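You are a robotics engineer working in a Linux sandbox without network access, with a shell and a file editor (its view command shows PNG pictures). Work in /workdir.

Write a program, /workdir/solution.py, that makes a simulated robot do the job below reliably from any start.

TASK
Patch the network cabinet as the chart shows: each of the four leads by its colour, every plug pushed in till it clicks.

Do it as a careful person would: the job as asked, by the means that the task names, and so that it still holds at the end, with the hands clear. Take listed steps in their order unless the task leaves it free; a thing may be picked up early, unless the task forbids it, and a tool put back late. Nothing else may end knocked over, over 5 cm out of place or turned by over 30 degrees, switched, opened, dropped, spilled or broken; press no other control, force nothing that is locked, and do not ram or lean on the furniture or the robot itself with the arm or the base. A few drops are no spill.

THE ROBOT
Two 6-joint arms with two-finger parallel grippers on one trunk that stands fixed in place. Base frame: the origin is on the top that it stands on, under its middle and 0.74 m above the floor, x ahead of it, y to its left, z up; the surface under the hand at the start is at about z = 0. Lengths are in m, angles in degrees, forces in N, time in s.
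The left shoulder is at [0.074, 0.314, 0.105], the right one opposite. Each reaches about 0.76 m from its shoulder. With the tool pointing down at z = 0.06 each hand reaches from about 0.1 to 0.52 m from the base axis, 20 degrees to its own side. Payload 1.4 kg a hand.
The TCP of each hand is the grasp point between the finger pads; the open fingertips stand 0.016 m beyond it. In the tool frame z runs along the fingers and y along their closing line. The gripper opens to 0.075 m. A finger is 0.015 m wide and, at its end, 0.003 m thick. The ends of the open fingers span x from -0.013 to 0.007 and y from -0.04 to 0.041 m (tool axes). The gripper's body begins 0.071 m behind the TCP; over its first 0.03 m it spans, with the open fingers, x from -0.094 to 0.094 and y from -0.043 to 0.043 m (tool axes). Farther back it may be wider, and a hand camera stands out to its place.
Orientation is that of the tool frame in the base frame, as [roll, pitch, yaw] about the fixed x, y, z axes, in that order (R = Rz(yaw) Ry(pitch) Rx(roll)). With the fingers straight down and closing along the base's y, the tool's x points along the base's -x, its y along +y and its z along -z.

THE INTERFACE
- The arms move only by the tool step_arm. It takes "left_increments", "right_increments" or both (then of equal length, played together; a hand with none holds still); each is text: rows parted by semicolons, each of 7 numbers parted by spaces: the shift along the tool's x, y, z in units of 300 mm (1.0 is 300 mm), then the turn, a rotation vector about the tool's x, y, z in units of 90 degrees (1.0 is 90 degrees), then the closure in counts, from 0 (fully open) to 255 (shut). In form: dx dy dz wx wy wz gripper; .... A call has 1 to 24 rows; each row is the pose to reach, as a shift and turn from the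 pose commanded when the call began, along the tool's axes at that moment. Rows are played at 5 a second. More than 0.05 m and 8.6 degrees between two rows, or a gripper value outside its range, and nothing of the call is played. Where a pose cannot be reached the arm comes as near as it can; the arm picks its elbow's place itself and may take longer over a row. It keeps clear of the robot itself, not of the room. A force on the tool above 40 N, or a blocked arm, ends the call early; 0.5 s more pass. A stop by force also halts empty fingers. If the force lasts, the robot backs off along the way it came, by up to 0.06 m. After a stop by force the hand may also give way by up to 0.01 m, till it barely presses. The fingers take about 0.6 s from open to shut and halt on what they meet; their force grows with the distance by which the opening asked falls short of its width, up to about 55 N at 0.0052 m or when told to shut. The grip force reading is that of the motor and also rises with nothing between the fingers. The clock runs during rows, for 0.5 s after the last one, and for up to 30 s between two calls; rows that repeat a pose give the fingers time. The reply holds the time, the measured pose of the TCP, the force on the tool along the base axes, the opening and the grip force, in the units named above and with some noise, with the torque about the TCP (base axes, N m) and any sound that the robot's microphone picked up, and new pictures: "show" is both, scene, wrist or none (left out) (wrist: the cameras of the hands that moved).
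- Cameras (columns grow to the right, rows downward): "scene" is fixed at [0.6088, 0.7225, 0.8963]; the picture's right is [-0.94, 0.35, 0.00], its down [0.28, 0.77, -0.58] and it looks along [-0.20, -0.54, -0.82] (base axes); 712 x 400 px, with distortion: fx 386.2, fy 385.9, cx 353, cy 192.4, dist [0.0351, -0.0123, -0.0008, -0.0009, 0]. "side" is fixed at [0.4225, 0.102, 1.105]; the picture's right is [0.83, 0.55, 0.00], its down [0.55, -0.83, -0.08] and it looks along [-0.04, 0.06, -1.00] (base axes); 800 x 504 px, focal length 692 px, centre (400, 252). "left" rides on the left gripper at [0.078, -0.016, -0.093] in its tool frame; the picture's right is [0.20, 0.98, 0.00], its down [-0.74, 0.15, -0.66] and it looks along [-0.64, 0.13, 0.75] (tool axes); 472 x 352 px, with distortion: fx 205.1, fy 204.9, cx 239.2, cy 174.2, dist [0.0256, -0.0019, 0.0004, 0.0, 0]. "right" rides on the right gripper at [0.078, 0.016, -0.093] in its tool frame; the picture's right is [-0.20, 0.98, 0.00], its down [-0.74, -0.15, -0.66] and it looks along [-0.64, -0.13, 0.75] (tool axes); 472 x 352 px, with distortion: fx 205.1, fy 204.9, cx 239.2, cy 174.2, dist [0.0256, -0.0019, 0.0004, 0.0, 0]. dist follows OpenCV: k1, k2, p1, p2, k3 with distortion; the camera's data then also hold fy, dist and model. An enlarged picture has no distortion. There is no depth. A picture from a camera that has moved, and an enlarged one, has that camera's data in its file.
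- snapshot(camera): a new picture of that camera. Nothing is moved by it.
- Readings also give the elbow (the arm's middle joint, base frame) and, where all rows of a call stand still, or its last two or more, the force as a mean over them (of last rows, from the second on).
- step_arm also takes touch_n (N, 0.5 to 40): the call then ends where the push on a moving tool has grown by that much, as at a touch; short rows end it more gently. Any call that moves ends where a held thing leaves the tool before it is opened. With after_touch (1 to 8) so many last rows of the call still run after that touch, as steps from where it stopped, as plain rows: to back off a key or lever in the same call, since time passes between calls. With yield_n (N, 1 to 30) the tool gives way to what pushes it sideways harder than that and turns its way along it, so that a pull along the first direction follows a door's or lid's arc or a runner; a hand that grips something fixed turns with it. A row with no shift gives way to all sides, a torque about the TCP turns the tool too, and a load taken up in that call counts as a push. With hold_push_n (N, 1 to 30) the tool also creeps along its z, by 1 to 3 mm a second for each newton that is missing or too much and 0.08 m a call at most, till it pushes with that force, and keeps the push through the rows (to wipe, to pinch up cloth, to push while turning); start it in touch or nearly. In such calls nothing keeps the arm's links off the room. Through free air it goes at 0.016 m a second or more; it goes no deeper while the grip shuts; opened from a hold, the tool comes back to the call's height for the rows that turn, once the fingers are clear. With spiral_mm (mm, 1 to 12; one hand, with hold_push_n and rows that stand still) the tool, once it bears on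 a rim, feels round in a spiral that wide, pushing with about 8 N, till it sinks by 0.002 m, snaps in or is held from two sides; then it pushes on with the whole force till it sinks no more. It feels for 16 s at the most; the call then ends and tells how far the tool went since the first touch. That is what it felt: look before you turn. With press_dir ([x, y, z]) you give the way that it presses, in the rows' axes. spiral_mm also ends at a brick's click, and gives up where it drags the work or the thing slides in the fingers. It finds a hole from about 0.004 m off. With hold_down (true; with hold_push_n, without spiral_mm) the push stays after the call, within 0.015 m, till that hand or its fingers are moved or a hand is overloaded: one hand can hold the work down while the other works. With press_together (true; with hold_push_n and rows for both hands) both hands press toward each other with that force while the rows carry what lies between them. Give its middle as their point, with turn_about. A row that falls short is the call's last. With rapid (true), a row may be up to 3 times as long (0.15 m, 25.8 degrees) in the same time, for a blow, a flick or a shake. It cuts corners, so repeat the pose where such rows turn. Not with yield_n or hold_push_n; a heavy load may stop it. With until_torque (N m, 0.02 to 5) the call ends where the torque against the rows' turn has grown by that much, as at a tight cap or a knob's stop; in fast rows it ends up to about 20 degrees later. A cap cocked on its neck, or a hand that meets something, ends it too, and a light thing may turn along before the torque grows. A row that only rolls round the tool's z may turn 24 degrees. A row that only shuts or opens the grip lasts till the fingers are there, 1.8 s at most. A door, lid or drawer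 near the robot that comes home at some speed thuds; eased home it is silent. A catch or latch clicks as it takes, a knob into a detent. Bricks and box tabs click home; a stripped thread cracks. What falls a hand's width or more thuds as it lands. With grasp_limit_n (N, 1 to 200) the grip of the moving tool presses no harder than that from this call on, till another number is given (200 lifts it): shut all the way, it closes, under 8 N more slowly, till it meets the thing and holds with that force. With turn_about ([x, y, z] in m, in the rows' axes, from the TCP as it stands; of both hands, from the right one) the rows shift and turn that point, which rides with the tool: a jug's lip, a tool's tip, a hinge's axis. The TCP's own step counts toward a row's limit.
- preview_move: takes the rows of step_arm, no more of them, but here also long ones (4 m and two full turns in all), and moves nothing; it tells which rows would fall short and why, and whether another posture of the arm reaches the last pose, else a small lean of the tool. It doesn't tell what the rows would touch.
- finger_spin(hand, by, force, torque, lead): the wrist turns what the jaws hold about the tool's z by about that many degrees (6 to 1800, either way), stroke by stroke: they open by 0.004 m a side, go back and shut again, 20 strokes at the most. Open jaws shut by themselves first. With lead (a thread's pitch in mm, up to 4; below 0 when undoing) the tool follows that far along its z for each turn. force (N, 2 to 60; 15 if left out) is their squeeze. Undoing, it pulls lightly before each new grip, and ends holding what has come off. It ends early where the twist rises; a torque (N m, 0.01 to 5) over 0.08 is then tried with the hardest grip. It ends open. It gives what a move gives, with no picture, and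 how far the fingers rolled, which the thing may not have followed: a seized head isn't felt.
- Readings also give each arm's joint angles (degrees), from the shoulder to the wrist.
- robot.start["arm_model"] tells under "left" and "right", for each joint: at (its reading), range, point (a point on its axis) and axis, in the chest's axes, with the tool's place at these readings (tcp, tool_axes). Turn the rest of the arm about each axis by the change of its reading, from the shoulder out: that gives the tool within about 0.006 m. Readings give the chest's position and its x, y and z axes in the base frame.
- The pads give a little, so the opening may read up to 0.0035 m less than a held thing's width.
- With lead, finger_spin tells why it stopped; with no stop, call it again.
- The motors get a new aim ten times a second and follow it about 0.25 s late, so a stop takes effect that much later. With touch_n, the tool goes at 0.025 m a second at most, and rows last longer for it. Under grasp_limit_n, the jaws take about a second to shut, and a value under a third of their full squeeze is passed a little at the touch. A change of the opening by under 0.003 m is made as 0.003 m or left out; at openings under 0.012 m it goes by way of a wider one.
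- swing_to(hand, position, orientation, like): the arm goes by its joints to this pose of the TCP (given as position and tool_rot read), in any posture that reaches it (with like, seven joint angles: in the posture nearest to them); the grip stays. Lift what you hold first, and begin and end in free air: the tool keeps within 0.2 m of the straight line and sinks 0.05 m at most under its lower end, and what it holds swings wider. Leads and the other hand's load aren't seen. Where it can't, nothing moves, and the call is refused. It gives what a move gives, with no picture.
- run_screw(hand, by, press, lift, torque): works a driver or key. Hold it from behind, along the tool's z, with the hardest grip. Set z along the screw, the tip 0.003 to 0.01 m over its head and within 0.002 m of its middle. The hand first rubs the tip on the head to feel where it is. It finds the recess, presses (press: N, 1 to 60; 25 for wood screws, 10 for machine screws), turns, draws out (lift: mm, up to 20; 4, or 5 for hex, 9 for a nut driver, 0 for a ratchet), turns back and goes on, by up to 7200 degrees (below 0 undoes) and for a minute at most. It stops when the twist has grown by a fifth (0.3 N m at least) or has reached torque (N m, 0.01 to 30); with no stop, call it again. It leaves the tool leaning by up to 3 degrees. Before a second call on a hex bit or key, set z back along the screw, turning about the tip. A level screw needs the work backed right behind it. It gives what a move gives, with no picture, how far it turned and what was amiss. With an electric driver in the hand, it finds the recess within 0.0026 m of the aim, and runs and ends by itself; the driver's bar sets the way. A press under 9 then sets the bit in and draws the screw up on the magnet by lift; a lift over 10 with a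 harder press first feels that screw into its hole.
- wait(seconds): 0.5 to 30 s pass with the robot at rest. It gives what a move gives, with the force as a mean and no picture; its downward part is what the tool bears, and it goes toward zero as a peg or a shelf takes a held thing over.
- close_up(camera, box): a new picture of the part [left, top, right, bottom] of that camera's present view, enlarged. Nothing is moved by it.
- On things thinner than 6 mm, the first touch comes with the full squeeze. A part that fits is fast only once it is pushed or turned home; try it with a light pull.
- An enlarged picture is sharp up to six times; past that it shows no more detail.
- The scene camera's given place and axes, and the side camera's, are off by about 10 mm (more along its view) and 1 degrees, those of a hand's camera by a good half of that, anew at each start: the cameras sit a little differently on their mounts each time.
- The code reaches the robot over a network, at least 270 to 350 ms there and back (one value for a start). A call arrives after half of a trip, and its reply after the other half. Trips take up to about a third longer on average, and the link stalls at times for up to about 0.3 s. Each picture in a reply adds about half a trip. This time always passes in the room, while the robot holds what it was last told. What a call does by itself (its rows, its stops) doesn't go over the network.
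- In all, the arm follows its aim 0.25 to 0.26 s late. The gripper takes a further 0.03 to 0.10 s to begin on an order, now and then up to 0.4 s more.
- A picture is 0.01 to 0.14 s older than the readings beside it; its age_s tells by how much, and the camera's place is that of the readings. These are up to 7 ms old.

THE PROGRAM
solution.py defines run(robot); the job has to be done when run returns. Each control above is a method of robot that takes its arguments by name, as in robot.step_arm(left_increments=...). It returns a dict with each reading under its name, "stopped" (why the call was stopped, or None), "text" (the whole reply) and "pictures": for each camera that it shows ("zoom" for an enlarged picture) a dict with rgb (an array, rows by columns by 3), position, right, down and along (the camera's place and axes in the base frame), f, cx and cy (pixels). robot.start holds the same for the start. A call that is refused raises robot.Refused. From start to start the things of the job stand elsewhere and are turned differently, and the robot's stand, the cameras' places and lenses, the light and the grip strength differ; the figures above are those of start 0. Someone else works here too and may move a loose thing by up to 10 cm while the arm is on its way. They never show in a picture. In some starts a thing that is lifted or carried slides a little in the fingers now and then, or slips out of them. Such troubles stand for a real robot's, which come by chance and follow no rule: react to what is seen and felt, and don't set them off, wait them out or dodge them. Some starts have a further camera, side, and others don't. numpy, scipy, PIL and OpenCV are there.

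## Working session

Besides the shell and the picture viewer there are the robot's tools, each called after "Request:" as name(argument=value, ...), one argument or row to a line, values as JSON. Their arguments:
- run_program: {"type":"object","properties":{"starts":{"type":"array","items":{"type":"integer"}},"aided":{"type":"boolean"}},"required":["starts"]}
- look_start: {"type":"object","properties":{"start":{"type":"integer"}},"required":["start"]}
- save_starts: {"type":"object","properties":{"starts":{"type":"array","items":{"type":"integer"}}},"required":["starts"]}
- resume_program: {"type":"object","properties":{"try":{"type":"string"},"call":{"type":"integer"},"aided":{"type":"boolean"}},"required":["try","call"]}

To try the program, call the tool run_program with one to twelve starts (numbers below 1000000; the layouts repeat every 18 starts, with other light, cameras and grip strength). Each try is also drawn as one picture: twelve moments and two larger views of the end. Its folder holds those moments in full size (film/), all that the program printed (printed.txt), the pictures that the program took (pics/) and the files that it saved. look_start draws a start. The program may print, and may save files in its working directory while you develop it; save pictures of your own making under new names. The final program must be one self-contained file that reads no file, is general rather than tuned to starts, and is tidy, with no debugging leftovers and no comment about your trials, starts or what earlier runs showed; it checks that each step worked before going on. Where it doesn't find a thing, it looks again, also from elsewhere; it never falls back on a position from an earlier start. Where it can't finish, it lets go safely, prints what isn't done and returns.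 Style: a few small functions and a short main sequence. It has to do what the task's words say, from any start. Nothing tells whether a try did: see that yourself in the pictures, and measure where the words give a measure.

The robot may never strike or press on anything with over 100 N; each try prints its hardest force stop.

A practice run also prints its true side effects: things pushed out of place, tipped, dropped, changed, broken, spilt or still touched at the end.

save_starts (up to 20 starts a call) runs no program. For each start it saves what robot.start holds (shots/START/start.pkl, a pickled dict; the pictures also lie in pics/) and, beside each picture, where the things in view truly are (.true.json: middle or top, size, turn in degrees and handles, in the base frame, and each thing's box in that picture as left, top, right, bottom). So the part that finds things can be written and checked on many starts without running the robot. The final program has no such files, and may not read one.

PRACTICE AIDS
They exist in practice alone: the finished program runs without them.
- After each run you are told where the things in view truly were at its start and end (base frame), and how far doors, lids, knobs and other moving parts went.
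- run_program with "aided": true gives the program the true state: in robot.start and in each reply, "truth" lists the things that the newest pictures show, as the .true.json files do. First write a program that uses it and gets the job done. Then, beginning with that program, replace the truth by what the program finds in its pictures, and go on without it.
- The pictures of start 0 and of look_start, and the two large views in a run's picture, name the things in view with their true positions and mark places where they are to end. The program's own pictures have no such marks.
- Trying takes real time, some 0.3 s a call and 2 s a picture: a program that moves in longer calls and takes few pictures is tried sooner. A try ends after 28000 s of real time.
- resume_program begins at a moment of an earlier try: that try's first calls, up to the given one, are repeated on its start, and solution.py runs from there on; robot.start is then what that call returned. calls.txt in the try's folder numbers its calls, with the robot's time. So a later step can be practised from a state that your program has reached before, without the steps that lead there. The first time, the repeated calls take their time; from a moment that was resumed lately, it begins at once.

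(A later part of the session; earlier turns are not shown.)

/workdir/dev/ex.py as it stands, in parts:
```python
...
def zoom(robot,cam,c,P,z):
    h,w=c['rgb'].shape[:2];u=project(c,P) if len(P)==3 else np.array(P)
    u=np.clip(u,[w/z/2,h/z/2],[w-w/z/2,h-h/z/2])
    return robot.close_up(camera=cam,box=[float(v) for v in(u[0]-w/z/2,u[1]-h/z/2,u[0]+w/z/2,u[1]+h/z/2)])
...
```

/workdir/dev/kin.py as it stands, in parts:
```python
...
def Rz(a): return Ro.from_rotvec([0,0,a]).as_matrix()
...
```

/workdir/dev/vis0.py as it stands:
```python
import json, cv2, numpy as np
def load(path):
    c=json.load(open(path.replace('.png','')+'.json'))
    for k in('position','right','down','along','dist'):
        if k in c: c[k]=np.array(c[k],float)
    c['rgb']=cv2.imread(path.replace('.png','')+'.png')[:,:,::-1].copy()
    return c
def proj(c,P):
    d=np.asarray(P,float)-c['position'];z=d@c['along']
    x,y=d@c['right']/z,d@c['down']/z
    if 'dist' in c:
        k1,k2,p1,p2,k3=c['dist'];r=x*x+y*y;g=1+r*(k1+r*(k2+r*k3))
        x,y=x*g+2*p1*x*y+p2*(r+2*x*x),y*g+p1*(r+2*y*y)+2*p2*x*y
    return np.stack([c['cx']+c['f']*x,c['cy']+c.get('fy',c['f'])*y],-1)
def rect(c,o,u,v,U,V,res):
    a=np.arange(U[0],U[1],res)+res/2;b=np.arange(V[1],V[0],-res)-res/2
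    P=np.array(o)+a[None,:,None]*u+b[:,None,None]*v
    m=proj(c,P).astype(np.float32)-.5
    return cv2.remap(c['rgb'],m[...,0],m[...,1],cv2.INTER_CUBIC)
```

```bash
cd /workdir; cat dev/e7.py; cat dev/last.sh; cat tmp/mont.py; cat shots/0/pics/000_scene.true.json | head -c 3000; ls shots/0/pics
```

```text
def run(robot):
    side=robot.snapshot(camera='side')['pictures']['side']
    A=Arm(robot,'left');A.g=255
    C=Rz(np.radians(-135));O=np.array([.308,.108,0])
    cab=lambda u,v,z:O+C@np.array([u,v,z])*1e-3
    def look(tag,z=6):
        o=zoom(robot,'side',side,A.p+[0,0,-.02],z)
        c,y,t=held(o,A.p)
        print('   ',tag,'plug in cab',np.round(C.T@(c-O)*1e3,1),y,t,'in tool',np.round(A.R.T@(c-A.p)*1e3,1))
        return c,t
    A.by(C@[0,-.002,0],step=.002);look('shift')
    for k in range(5):
        o=A.by([0,0,-.004],step=.002);look('down')
    o=A.play([(A.cp,A.cR)]*10,hold_push_n=28,press_dir=[float(v) for v in A.cR.T@[0,0,-1]],show='wrist');look('push')
    zoom(robot,'left',o['pictures']['left'],A.p+[0,0,-.02],3)
#!/bin/bash
# montage of the zooms of the last run
cd /workdir; R=$(ls -d runs/* | tail -1); Z=($(ls $R/pics/*zoom.png)); python3 tmp/mont.py tmp/m.png ${1:-4} ${2:-450} ${Z[@]:${3:-0}:${4:-16}}; date
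import sys, cv2, numpy as np
def mont(files, out, cols=3, w=None):
    ims=[cv2.imread(f) if isinstance(f,str) else f for f in files]
    if w: ims=[cv2.resize(i,(w,int(i.shape[0]*w/i.shape[1])),interpolation=cv2.INTER_AREA if i.shape[1]>w else cv2.INTER_CUBIC) for i in ims]
    H=max(i.shape[0] for i in ims);W=max(i.shape[1] for i in ims)
    rows=(len(ims)+cols-1)//cols
    S=np.zeros((rows*H,cols*W,3),np.uint8)
    for k,i in enumerate(ims):
        i=i.copy()
        if isinstance(files[k],str): cv2.putText(i,files[k].split('/')[-1][:-4],(3,14),0,0.5,(255,0,255),1)
        S[k//cols*H:k//cols*H+i.shape[0],k%cols*W:k%cols*W+i.shape[1]]=i
    cv2.imwrite(out,S)
if __name__=='__main__':
    mont(sys.argv[4:],sys.argv[1],int(sys.argv[2]),int(sys.argv[3]) or None)
{"time_s": 0.0, "things": [{"name": "yellow lead", "centre": [0.531, 0.318, 0.003], "corners": [[0.576, 0.267, 0.002], [0.512, 0.404, 0.006], [0.473, 0.384, 0.006], [0.54, 0.25, 0.002]], "top_z": 0.006, "box": [304, 252, 359, 302]}, {"name": "yellow plug", "centre": [0.501, 0.425, 0.006], "size": [0.014, 0.012, 0.051], "yaw": -153.0, "tilt": 90, "foot_top_z": [0.0, 0.012], "box": [345, 300, 364, 318]}, {"name": "yellow plug", "centre": [0.462, 0.405, 0.006], "size": [0.014, 0.012, 0.051], "yaw": -153.0, "tilt": 90, "foot_top_z": [0.0, 0.012], "box": [358, 288, 376, 304]}, {"name": "green lead", "centre": [0.632, 0.413, 0.003], "corners": [[0.666, 0.353, 0.002], [0.693, 0.381, 0.002], [0.59, 0.489, 0.006], [0.558, 0.459, 0.006]], "top_z": 0.006, "box": [269, 305, 335, 350]}, {"name": "green plug", "centre": [0.574, 0.507, 0.006], "size": [0.014, 0.012, 0.051], "yaw": -137.0, "tilt": 90, "foot_top_z": [0.0, 0.012], "box": [326, 348, 349, 363]}, {"name": "green plug", "centre": [0.542, 0.476, 0.006], "size": [0.014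, 0.012, 0.051], "yaw": -137.0, "tilt": 90, "foot_top_z": [0.0, 0.012], "box": [335, 330, 357, 344]}, {"name": "red lead", "centre": [0.192, 0.008, 0.003], "corners": [[0.226, -0.05, 0.002], [0.251, -0.028, 0.002], [0.149, 0.084, 0.006], [0.118, 0.053, 0.006]], "top_z": 0.006, "box": [376, 140, 427, 163]}, {"name": "red plug", "centre": [0.133, 0.101, 0.006], "size": [0.014, 0.012, 0.051], "yaw": -136.0, "tilt": 90, "foot_top_z": [0.0, 0.012], "box": [422, 161, 439, 171]}, {"name": "red plug", "centre": [0.101, 0.07, 0.006], "size": [0.014, 0.012, 0.051], "yaw": -136.0, "tilt": 90, "foot_top_z": [0.0, 0.012], "box": [427, 151, 444, 160]}, {"name": "black lead", "centre": [0.257, -0.179, 0.003], "corners": [[0.312, -0.219, 0.002], [0.326, -0.183, 0.002], [0.187, -0.127, 0.006], [0.171, -0.168, 0.006]], "top_z": 0.006, "box": [335, 111, 383, 124]}, {"name": "black plug", "centre": [0.167, -0.119, 0.006], "size": [0.012, 0.012, 0.048], "yaw": -112.0, "tilt": 90, "foot_top_z": [0.0, 0.012], "box": [383, 119, 397, 123]}, {"name": "black plug", "centre": [0.15, -0.16, 0.006], "size": [0.012, 0.012, 0.048], "yaw": -112.0, "tilt": 90, "foot_top_z": [0.0, 0.012], "box": [382, 110, 397, 114]}, {"name": "patch chart", "centre": [0.591, -0.086, 0.133], "size": [0.42, 0.193, 0.265], "yaw": -137.0, "tilt": 0, "foot_top_z": [0.0, 0.265], "box": [169, 45, 328, 231]}, {"name": "network cabinet", "centre": [0.381, 0.13, 0.021], "size": [0.3, 0.19, 0.042], "yaw": -139.0, "tilt": 0, "foot_top_z": [0.0, 0.042], "box": [299, 147, 409, 254]}]}000_left.json
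000_left.png
000_left.true.json
000_right.json
000_right.png
000_right.true.json
000_scene.json
000_scene.png
000_scene.true.json
000_side.json
000_side.png
000_side.true.json
```

View /workdir/start0/pics/000_side.png

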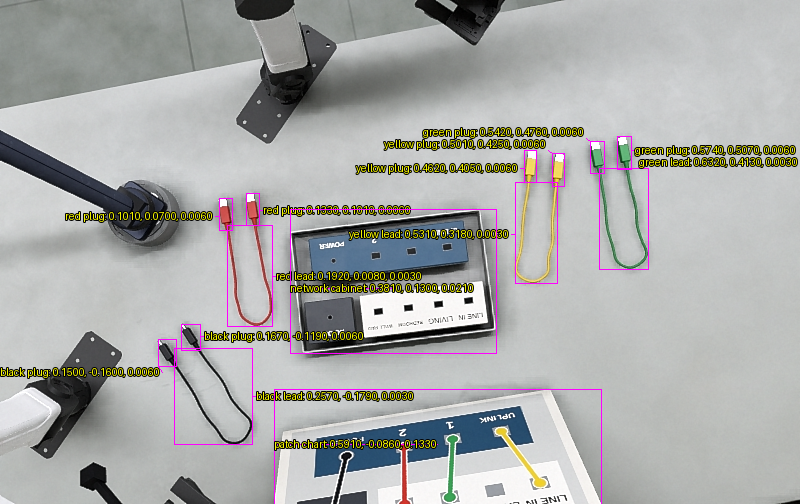

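View /workdir/tmp/sheet0.png

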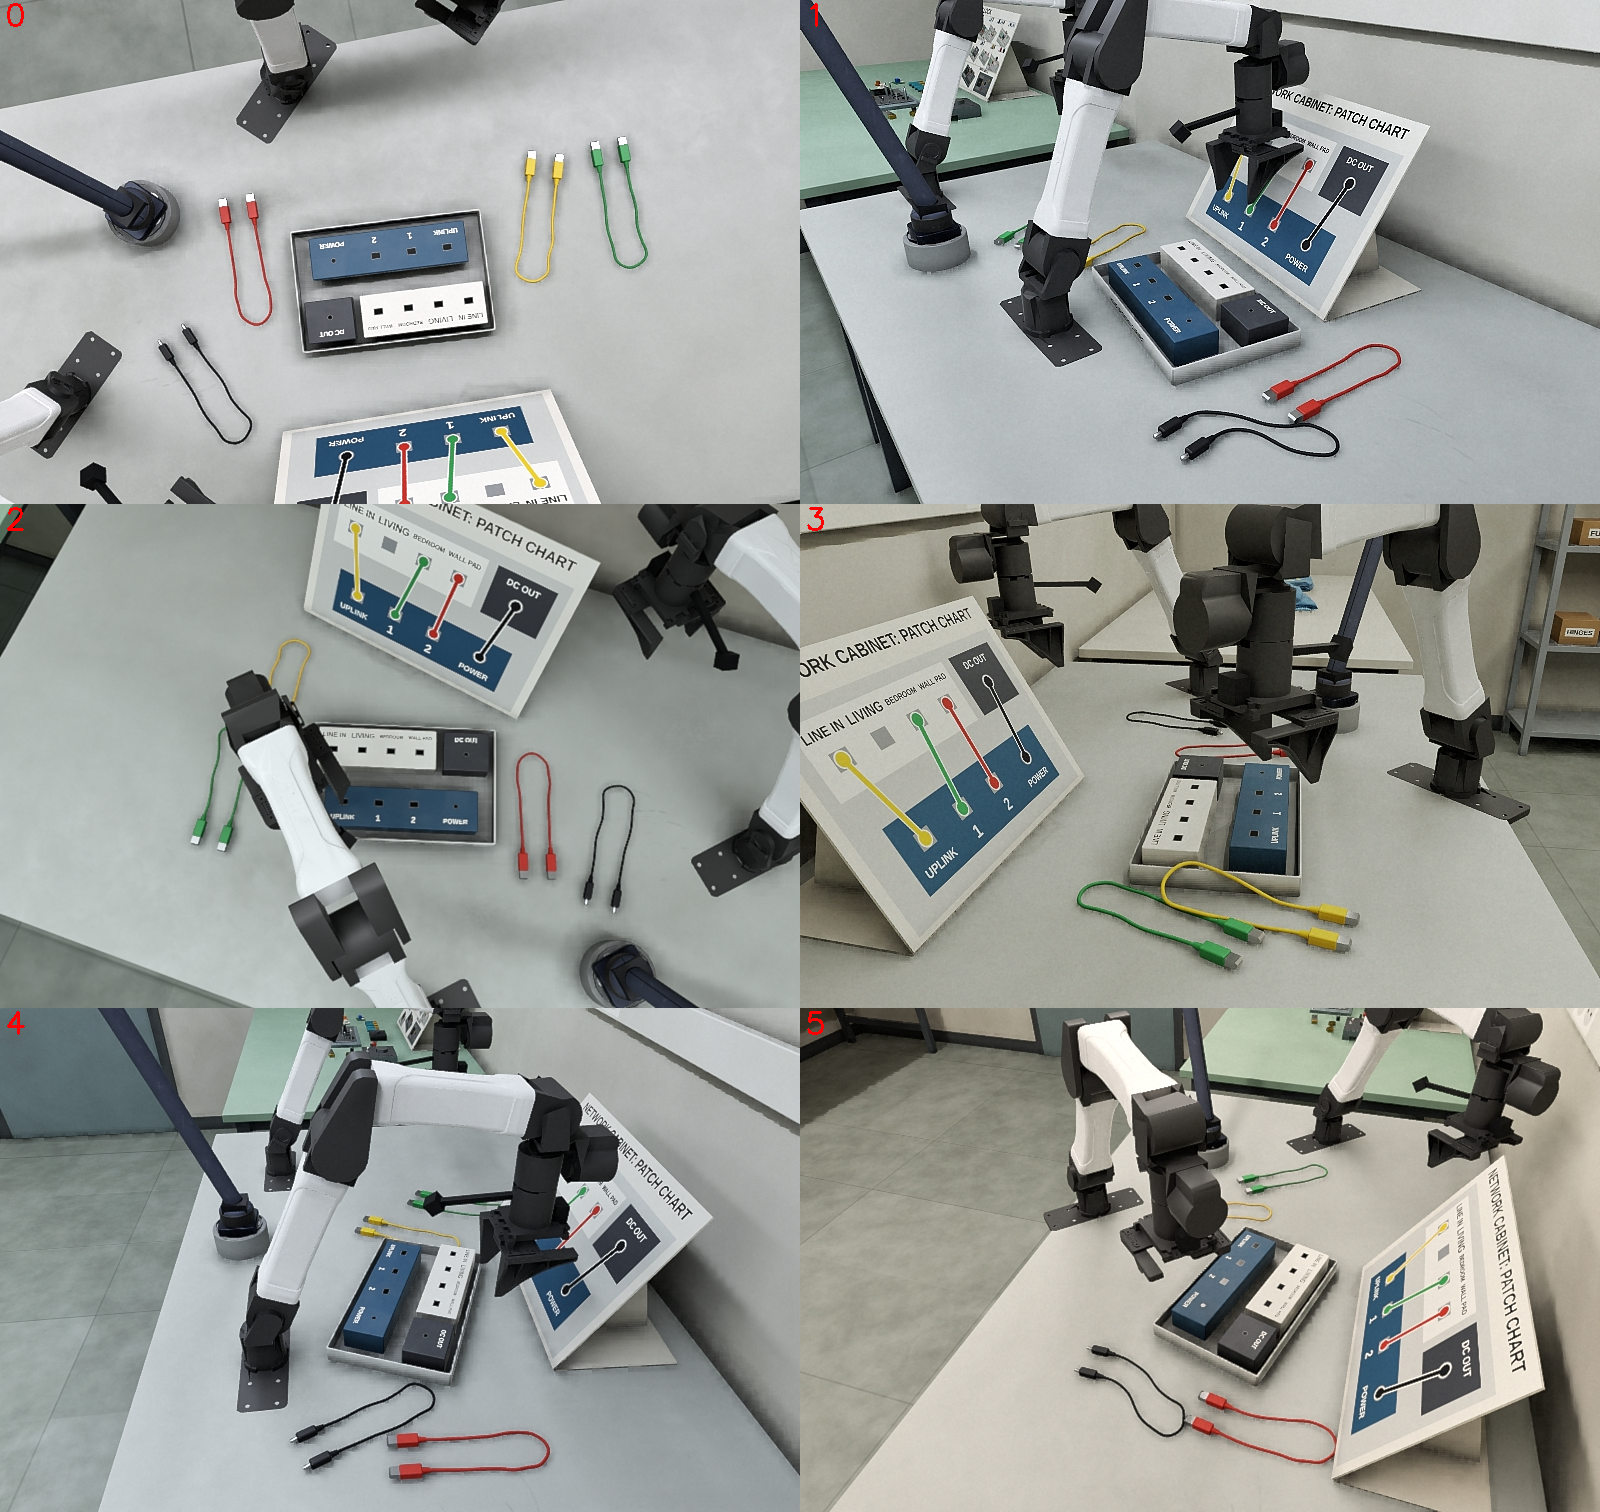

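```bash
cd /workdir; ls runs/003_start13/pics | grep png | tr '\n' ' '; cat runs/003_start13/pics/014_left.json; echo; cat dev/e1.py dev/e2.py; python3 tmp/mont.py tmp/m.png 4 472 $(ls runs/003_start13/pics/*left.png | head -16)
```

```text
000_left.png 000_right.png 000_scene.png 000_side.png 002_zoom.png 003_zoom.png 004_left.png 006_left.png 007_zoom.png 010_zoom.png 013_zoom.png 014_left.png 016_zoom.png 017_left.png 018_zoom.png 019_left.png 021_zoom.png 022_left.png 023_zoom.png 024_left.png 026_zoom.png 027_left.png 028_zoom.png 029_left.png 030_zoom.png 032_left.png 033_zoom.png {"position": [0.2205, 0.1722, 0.2547], "right": [0.543, 0.8398, -0.001], "down": [0.6334, -0.4087, 0.6571], "along": [0.5514, -0.3574, -0.7538], "f": 205.1, "cx": 239.2, "cy": 174.2, "fy": 204.9, "dist": [0.0256, -0.0019, 0.0004, 0.0, 0], "model": "radial", "age_s": 0.116}
def run(robot):
    side=robot.start['pictures']['side']
    A=Arm(robot,'left');A.say('start')
    c=np.array([.308,.108,0]);yaw=-135
    u=Rz(np.radians(yaw))[:,0];v=Rz(np.radians(yaw))[:,1]
    A.swing([.38,.33,.10],tool(190,0))
    zoom(robot,'side',side,A.p+[0.02,0,.06],2.4)
    zoom(robot,'side',side,A.p+[0.0,0,.02],5.5)
    robot.snapshot(camera='left')
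    A.grip(.014)
    robot.snapshot(camera='left')
    zoom(robot,'left',robot.start['pictures']['left'],[232,150],4)
    A.line(A.cp,tool(260,0))
    zoom(robot,'side',side,A.p+[0.0,0,.06],2.4)
    A.grip(.075)
    zoom(robot,'side',side,A.p+[0.0,0,.06],2.4)
    L=[]
    for du,dv,z,daz,t in [(0,-.03,.16,0,0),(0,0,.12,0,30),(-.07,0,.10,0,20),(.07,0,.10,0,20),(0,-.03,.10,0,-20),(0,-.03,.10,40,0),(0,-.03,.10,-40,0),(0,.035,.10,0,-50),(0,-.035,.10,0,-50),(-.1,0,.10,0,-30),(.1,0,.10,0,-30)]:
        p=c+du*u+dv*v+[0,0,z];R=tool(yaw-90+daz,t)
        print(margin('left',p,R))
        if margin('left',p,R)<2: continue
        o=A.line(p,R,show='wrist')
        cam=o['pictures']['left']
        zoom(robot,'left',cam,c+[0,0,.04],1.6)
        L.append({k:v for k,v in o.items() if k!='pictures'})
    pickle.dump(L,open('log.pkl','wb'))
    print(o['truth'])
def run(robot):
    side=robot.start['pictures']['side']
    A=Arm(robot,'left')
    P=np.array([.307,.312,.006]);az=-121-90
    A.g=130
    o=A.line(P+[0,0,.035],tool(az,25),show='wrist')
    zoom(robot,'left',o['pictures']['left'],P,3)
    o=A.line(P+[0,0,.035],tool(az,-30),show='wrist')
    zoom(robot,'left',o['pictures']['left'],P,3)
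    o=A.line(P+[0,0,.035],tool(az+70,-30),show='wrist')
    zoom(robot,'left',o['pictures']['left'],P,3)
    o=A.line(P+[0,0,.03],tool(az,0),show='wrist')
    zoom(robot,'left',o['pictures']['left'],P,3)
    zoom(robot,'side',side,P,5)
    o=A.line(P+[0,0,-.01],touch_n=5,show='wrist')
    print(o['text'])
    zoom(robot,'left',o['pictures']['left'],P,3)
    zoom(robot,'side',side,P,5)
    A.by([0,0,.001])
    o=A.grip(0,grasp_limit_n=10,show='wrist')
    zoom(robot,'left',o['pictures']['left'],P,3)
    zoom(robot,'side',side,P,5)
    for k in range(4):
        o=A.by([0,0,.05],step=.01)
        zoom(robot,'side',side,[.35,.33,.1],1.6)
        print([(t['centre'],t['yaw'],t['tilt']) for t in o['truth'] if t['name']=='yellow plug'])
    A.line(A.cp,tool(az,-50))
    zoom(robot,'side',side,[.35,.33,.1],1.6)
    A.by([0,0,.12],step=.01)
    robot.snapshot(camera='side')
    A.by([0,0,-.12],step=.01)
    zoom(robot,'side',side,[.35,.33,.1],1.6)
    o=A.by([0,0,-.12],step=.01)
    zoom(robot,'side',side,[.35,.33,.1],1.6)
```

View /workdir/tmp/m.png

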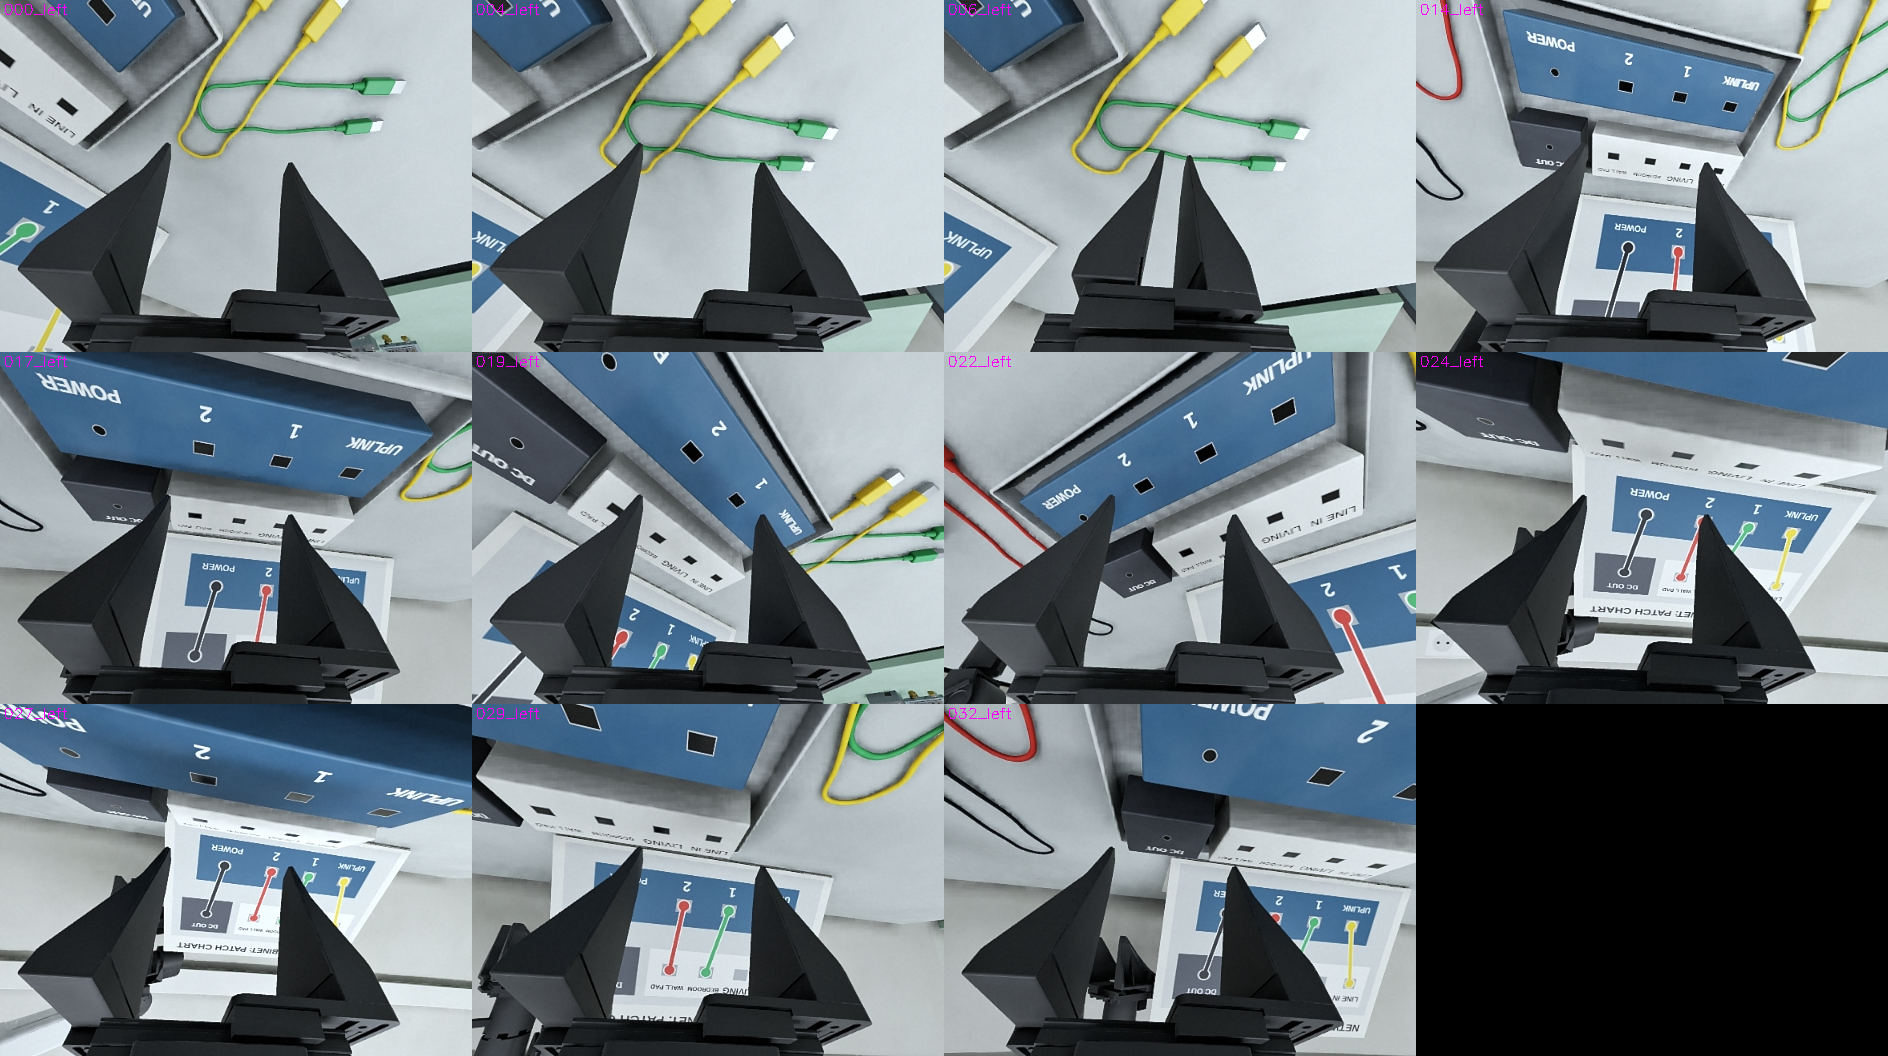

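```bash
cd /workdir; for r in 008 009 010; do ls runs/${r}_start13/pics | grep png | tr '\n' ' '; echo; done; python3 - <<'E'
import json,glob
for r in ('004','008','009','010'):
    for f in sorted(glob.glob(f'runs/{r}_start13/pics/*zoom.json')):
        c=json.load(open(f))
        if c['position'][2]<.35 and c['f']<1300: print(f,c['f'])
E
```

```text
029_side.png 033_zoom.png 035_left.png 036_zoom.png 037_left.png 038_zoom.png 039_zoom.png 042_zoom.png 044_zoom.png 046_zoom.png 047_left.png 049_zoom.png 050_zoom.png 
039_zoom.png 040_side.png 041_left.png 043_zoom.png 044_zoom.png 
042_left.png 044_side.png 046_zoom.png 048_zoom.png 051_zoom.png 053_zoom.png 055_zoom.png 058_zoom.png 059_left.png 060_zoom.png 061_zoom.png 
runs/004_start13/pics/002_zoom.json 614.4
runs/004_start13/pics/005_zoom.json 615.6
runs/004_start13/pics/007_zoom.json 616.9
runs/004_start13/pics/010_zoom.json 614.4
runs/004_start13/pics/013_zoom.json 613.9
runs/004_start13/pics/018_zoom.json 614.4
runs/004_start13/pics/022_zoom.json 1107.8
runs/004_start13/pics/024_zoom.json 1107.8
runs/004_start13/pics/027_zoom.json 1107.8
runs/004_start13/pics/029_zoom.json 1107.8
runs/004_start13/pics/031_zoom.json 1107.8
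runs/004_start13/pics/037_zoom.json 1107.8
runs/004_start13/pics/039_zoom.json 1107.8
runs/008_start13/pics/039_zoom.json 615.2
runs/008_start13/pics/050_zoom.json 614.8
runs/009_start13/pics/044_zoom.json 615.2
runs/010_start13/pics/061_zoom.json 614.8
```

```bash
cd /workdir; python3 tmp/mont.py tmp/m.png 4 472 runs/004_start13/pics/0{02,05,07,10,13,18}_zoom.png runs/008_start13/pics/0{35,37,47}_left.png runs/008_start13/pics/0{39,50}_zoom.png runs/009_start13/pics/041_left.png runs/009_start13/pics/044_zoom.png runs/010_start13/pics/059_left.png runs/010_start13/pics/061_zoom.png runs/010_start13/pics/060_zoom.png
```

```text
(no output)
```

View /workdir/tmp/m.png

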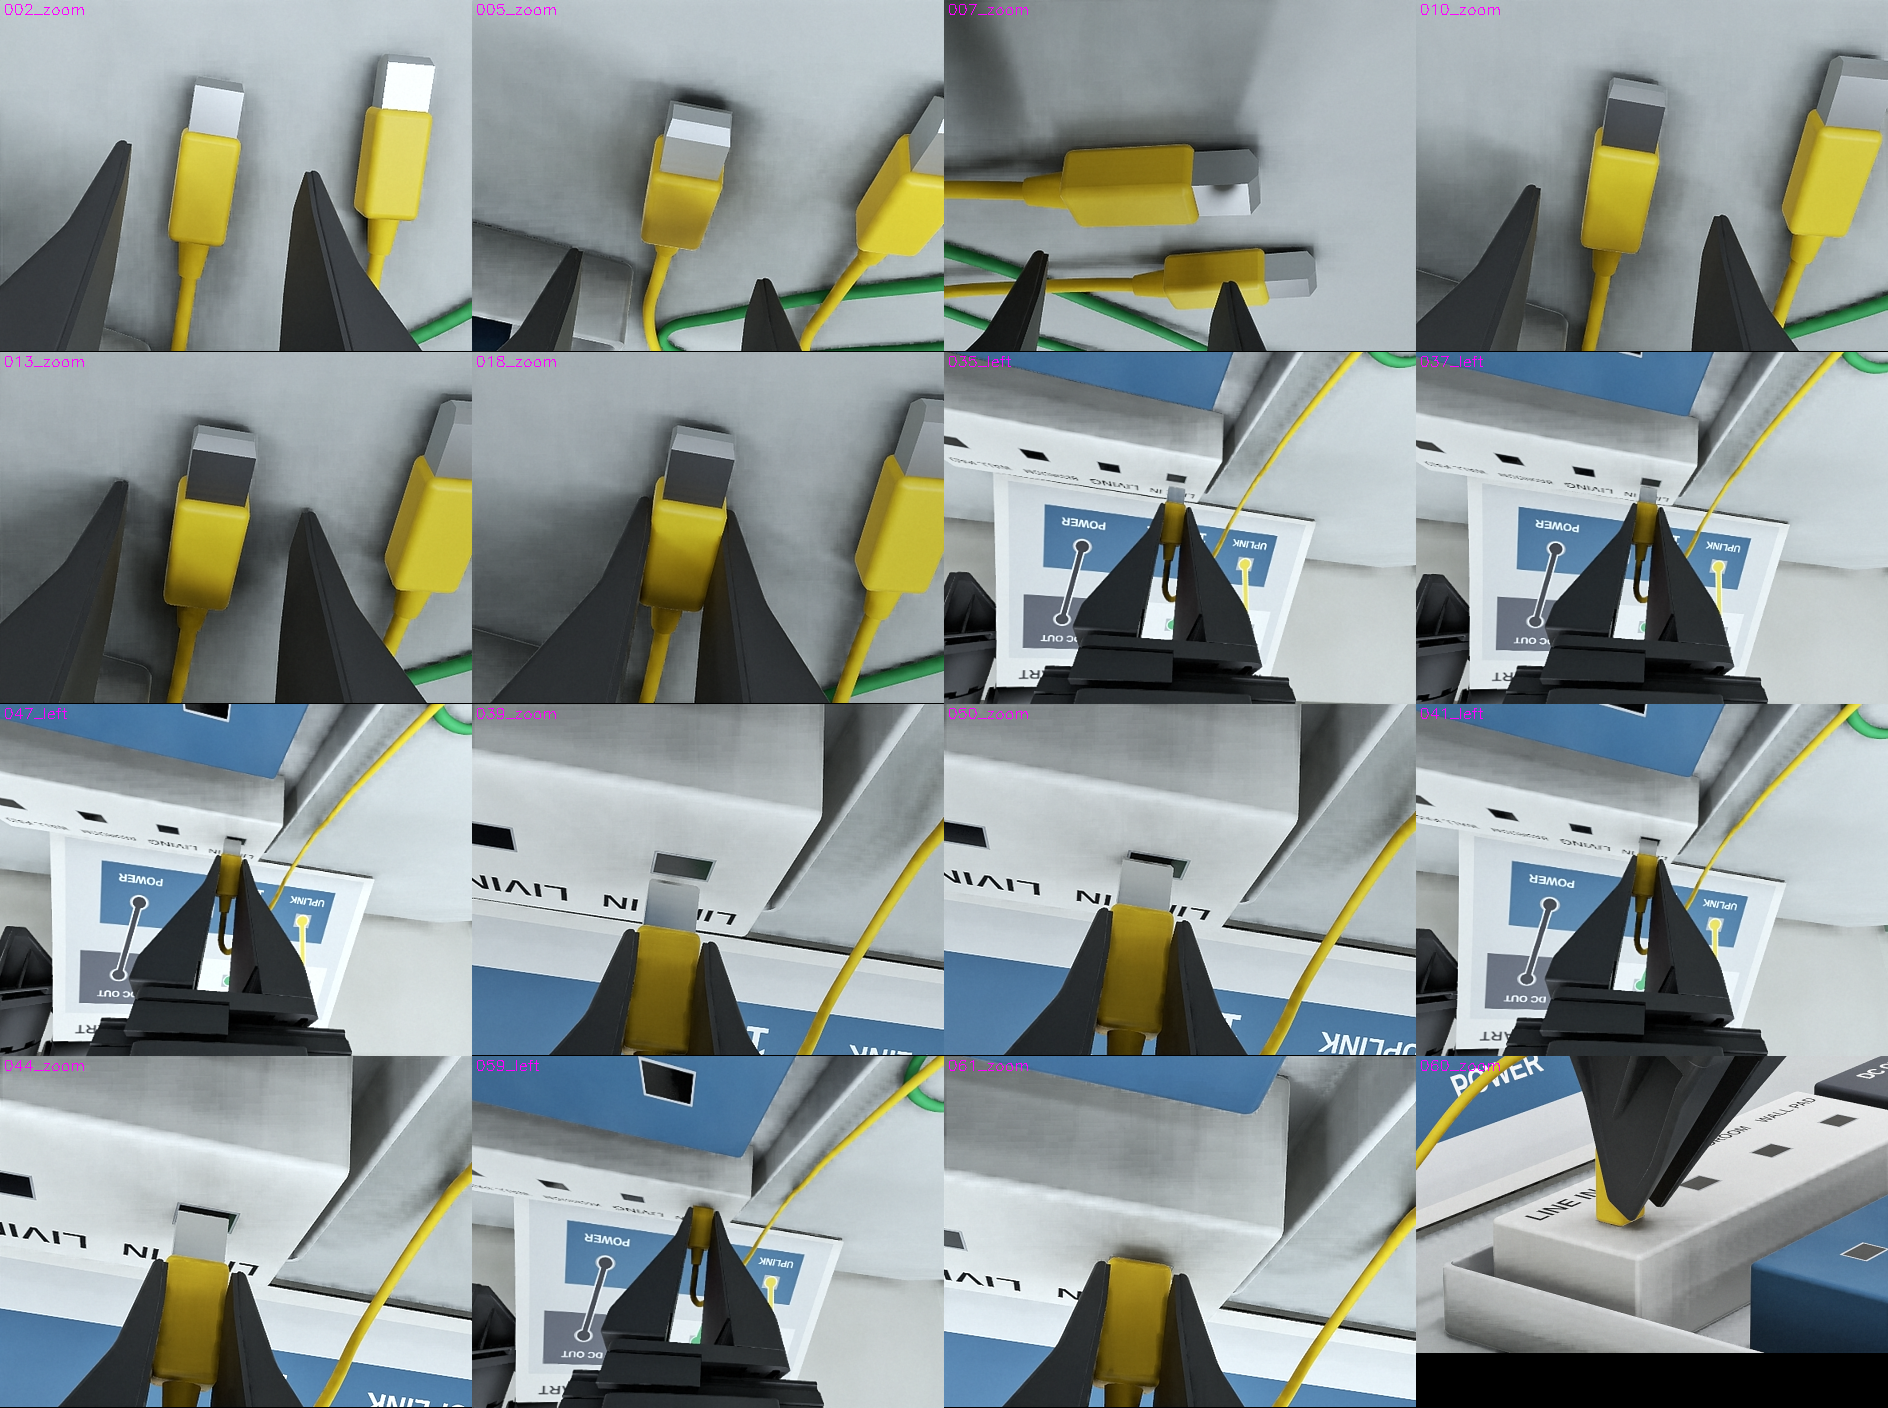

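```bash
cd /workdir; cat > tmp/cal1.py <<'E'
import sys,glob,pickle; sys.path.insert(0,'dev')
from vis0 import *; from kin import *
from scipy.optimize import least_squares
L=pickle.load(open('runs/003_start13/log.pkl','rb'))
for o in L: print(o['time'],o['left_joint angles'],o['left_position'],o['left_tool_rot'])
s=pickle.load(open('shots/13/start.pkl','rb'))
for k,v in s['pictures'].items(): print(k,{a:b for a,b in v.items() if a!='rgb'})
print(s['left_position'],s['left_tool_rot'])
print([k for k in s])
E
python3 tmp/cal1.py; cat tmp/pnp.py
```

```text
16.1 [37.9, 12.7, 0.0, 82.3, 84.9, 89.9, -6.7] [0.2875, 0.1294, 0.1606] [-179.9, 0.1, 135.4]
18.5 [36.6, -5.8, 0.0, 115.7, 50.6, 87.3, -7.9] [0.2865, 0.1298, 0.0996] [179.9, 19.7, 135.1]
21.5 [32.9, 11.1, 0.0, 98.1, 70.5, 90.1, 27.5] [0.2876, 0.1289, 0.0996] [-179.9, 0.3, 174.6]
25.6 [43.0, 10.0, 0.0, 99.7, 70.6, 90.0, -41.6] [0.2868, 0.1291, 0.0989] [-179.8, -0.2, 95.4]
29.3 [35.9, -14.9, 0.0, 135.1, 10.7, 82.7, -6.1] [0.331, 0.0838, 0.0987] [-179.8, 49.5, 134.7]
31.5 [32.6, -32.8, 0.0, 145.6, 17.6, 80.7, -7.6] [0.2845, 0.1314, 0.0994] [-179.8, 50.3, 135.6]
33.9 [17.0, -0.3, 0.0, 112.5, 40.6, 76.2, -24.5] [0.3807, 0.179, 0.1002] [-179.7, 30.2, 135.3]
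36.9 [57.3, -7.4, 0.0, 119.0, 38.8, 95.6, 10.4] [0.2381, 0.0377, 0.1025] [-179.7, 30.1, 134.7]
scene {'position': array([-0.0311, -0.4603,  0.7213]), 'right': array([ 0.9086, -0.4176,  0.    ]), 'down': array([-0.2921, -0.6356, -0.7146]), 'along': array([ 0.2984,  0.6493, -0.6995]), 'f': 410.7, 'cx': 353.0, 'cy': 192.4, 'fy': 410.4, 'dist': array([ 0.0351, -0.0123, -0.0008, -0.0009,  0.    ]), 'model': 'radial', 'age_s': 0.13}
right {'position': array([ 0.3107, -0.2047,  0.2245]), 'right': array([0.1989, 0.98  , 0.0052]), 'down': array([ 0.7382, -0.1532,  0.657 ]), 'along': array([ 0.6446, -0.1268, -0.7539]), 'f': 205.1, 'cx': 239.2, 'cy': 174.2, 'fy': 204.9, 'dist': array([ 0.0256, -0.0019,  0.0004,  0.    ,  0.    ]), 'model': 'radial', 'age_s': 0.132}
left {'position': array([0.3205, 0.2804, 0.2223]), 'right': array([-0.2079,  0.9782, -0.005 ]), 'down': array([0.7354, 0.1596, 0.6585]), 'along': array([ 0.6449,  0.1333, -0.7526]), 'f': 205.1, 'cx': 239.2, 'cy': 174.2, 'fy': 204.9, 'dist': array([ 0.0256, -0.0019,  0.0004,  0.    ,  0.    ]), 'model': 'radial', 'age_s': 0.114}
side {'position': array([0.5172, 0.933 , 0.3246]), 'right': array([-0.9853,  0.1706,  0.    ]), 'down': array([ 0.0505,  0.2918, -0.9551]), 'along': array([-0.1629, -0.9412, -0.2961]), 'f': 692.4, 'cx': 400.0, 'cy': 252.0, 'age_s': 0.106}
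[0.3986, 0.2969, 0.1286] [-179.7, 0.2, -179.7]
['stopped', 'text', 'time', 'left_position', 'left_tool_rot', 'left_contact_force', 'left_ft_torque', 'left_finger_gap', 'left_grip_force', 'left_joint angles', 'left_elbow', 'right_position', 'right_tool_rot', 'right_contact_force', 'right_ft_torque', 'right_finger_gap', 'right_grip_force', 'right_joint angles', 'right_elbow', 'chest position', 'chest axes', 'pictures', 'arm_model']
import sys;sys.path.insert(0,'dev')
from kin import *;from vis0 import *
from scipy.optimize import least_squares
import glob
np.set_printoptions(suppress=True,precision=2,linewidth=200)
S=np.array([[-90,-40],[-35,-40],[20,-40],[85,-40],[-111,45.5],[-65,45.5],[-19,45.5],[27,45.5],[101,45.5]])*1e-3
R=Rz(np.radians(-135));o=np.array([.308,.108,.042])
W=o+S@R[:,:2].T
for f in ['014_left','016_zoom','017_left','019_left','022_left','024_left','027_left','029_left','032_left']:
    c=load('runs/003_start13/pics/'+f)
    im=rect(c,o,R[:,0],R[:,1],(-.2,.2),(-.125,.125),.0005)
    for s in S: cv2.drawMarker(im,(int((s[0]+.2)*2000),int((.125-s[1])*2000)),(255,0,0),0,10)
    cv2.imwrite(f'tmp/r_{f}.png',im[:,:,::-1])
```

```bash
cd /workdir; cat > tmp/cal2.py <<'E'
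import sys,glob,pickle; sys.path.insert(0,'dev')
from vis0 import *; from kin import *
from scipy.optimize import least_squares
from scipy import ndimage as ni
np.set_printoptions(suppress=True,precision=2,linewidth=200)
S=np.array([[-90,-40],[-35,-40],[20,-40],[85,-40],[-111,45.5],[-65,45.5],[-19,45.5],[27,45.5],[101,45.5]])*1e-3
C=Rz(np.radians(-135));O=np.array([.308,.108,.042])
def rot(v): return Ro.from_rotvec(v).as_matrix()
def moved(c,x):
    d=dict(c);R=rot(x[3:]);d['position']=c['position']+x[:3]
    for k in('right','down','along'): d[k]=R@c[k]
    return d
def kernel(rnd,res):
    n=int(.010/res);y,x=np.mgrid[-n:n+1,-n:n+1]*res*1e3
    d=np.hypot(x,y)-3.1 if rnd else np.maximum(abs(x)-6.5,abs(y)-4.5)
    k=d*np.exp(-d*d/(2*.6**2));k[k>0]/=k[k>0].sum();k[k<0]/=-k[k<0].sum()
    return k.astype(np.float32)
def find(c,i,rad):
    res=.00025;w=rad+.010
    im=rect(c,O+C[:,:2]@S[i],C[:,0],C[:,1],(-w,w-1e-6),(-w+1e-6,w),res)
    g=np.log(im.astype(np.float32).mean(2)+20)
    k=kernel(i in(3,8),res);s=cv2.matchTemplate(g,k,cv2.TM_CCORR)
    y,x=np.unravel_index(s.argmax(),s.shape)
    if min(x,y)<1 or max(x,y)>len(s)-2: return None,0
    px=lambda a,b,c:(a-c)/(2*(a-2*b+c))
    xx=x+px(*s[y,x-1:x+2]);yy=y+px(*s[y-1:y+2,x]);m=(len(s)-1)/2
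    return proj(c,O+C[:,:2]@(S[i]+np.array([xx-m,m-yy])*res)),s.max()
obs=[]
W=O+S@C[:,:2].T
for f in ['014_left','016_zoom','017_left','018_zoom','019_left','021_zoom','022_left','023_zoom','024_left','026_zoom','027_left','028_zoom','029_left','030_zoom','032_left','033_zoom']:
    c0=load('runs/003_start13/pics/'+f);x=np.zeros(6);h,w=c0['rgb'].shape[:2]
    for rad,th in((.02,.25),(.008,.12),(.003,.1)):
        c=moved(c0,x);D={}
        for i in range(9):
            p=proj(c,W[i])
            if not(8<p[0]<w-8 and 8<p[1]<h-8):continue
            p,s=find(c,i,rad)
            if s>th: D[i]=p
        I=list(D)
        if not I: continue
        P=np.array([D[i] for i in I])
        r=least_squares(lambda x:np.r_[(proj(moved(c0,x),W[I])-P).ravel()/.5,x[:3]/.01,x[3:]/.05],x,loss='cauchy',x_scale=.01);x=r.x
    print(f,I,x[:3]*1e3,np.degrees(x[3:]),np.abs(r.fun[:-6]).max()*.5)
    obs.append((f,c0,I,P,x))
    im=c0['rgb'][:,:,::-1].copy()
    for p in P: cv2.drawMarker(im,(int(p[0]),int(p[1])),(0,0,255),0,8)
    cv2.imwrite(f'tmp/r_{f}.png',im)
pickle.dump(obs,open('tmp/obs.pkl','wb'))
E
rm tmp/r_*; python3 tmp/cal2.py;  python3 tmp/mont.py tmp/m.png 4 472 tmp/r_*
```

```text
014_left [0, 1, 2, 3, 4, 5, 6, 7, 8] [ 3.93  6.99 -4.48] [ 1.27 -0.31 -1.04] 0.7726608866617539
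016_zoom [0, 1, 2, 3, 4, 5, 6, 7, 8] [ 4.27  7.27 -5.1 ] [ 1.27 -0.41 -1.28] 1.423545319995526
017_left [0, 1, 2, 3, 4, 5, 6, 7, 8] [ 5.11  6.49 -3.52] [ 2.27 -0.08 -1.18] 0.8127529181626869
018_zoom [0, 1, 2, 3, 4, 5, 6, 7, 8] [ 5.31  6.48 -4.78] [ 2.03 -0.28 -1.13] 1.8276271669590187
019_left [0, 1, 2, 3, 4, 5, 6, 7, 8] [-0.71  8.66 -5.57] [ 1.08  0.1  -1.87] 2.112136882857669
021_zoom [1, 2, 4, 5, 6, 7] [ 0.07  7.12 -3.21] [ 1.58  0.65 -1.7 ] 0.36768533481436805
022_left [0, 1, 2, 3, 4, 5, 6, 7, 8] [ 7.39  2.75 -2.87] [ 1.64 -0.95 -0.84] 1.0426162816210933
023_zoom [0, 1, 2, 3, 4, 5, 6, 7, 8] [ 7.79  2.79 -3.49] [ 1.63 -0.98 -1.16] 1.8461399844760251
024_left [4, 5, 6, 7, 8] [ 4.48  4.48 -5.69] [ 2.57 -0.26 -0.29] 0.06715905512865561
026_zoom [4, 5, 6, 7] [ 4.46  4.02 -5.74] [ 2.5  -0.27 -0.14] 0.0433712047494339
027_left [0, 4] [0.36 5.6  0.04] [1.09 1.09 0.06] 0.027297375710531924
028_zoom [0, 1, 2, 4, 5, 6, 7, 8] [ 5.88  6.45 -5.28] [ 2.24 -0.1  -0.65] 1.3234904904839766
029_left [0, 1, 4, 5, 6, 7] [ 3.85  4.4  -4.49] [ 1.48 -0.13 -0.9 ] 0.41294096126753743
030_zoom [0, 1, 4, 5, 6, 7] [ 4.25  4.66 -4.91] [ 1.59 -0.02 -0.83] 1.4898957182147115
032_left [2, 3, 4, 5, 6, 7, 8] [ 6.33  8.45 -5.72] [ 2.51 -0.53 -1.13] 0.6213777258075766
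033_zoom [2, 3, 4, 5, 6, 7, 8] [ 6.02  7.76 -5.65] [ 2.54 -0.55 -0.9 ] 0.5933775132188259
```

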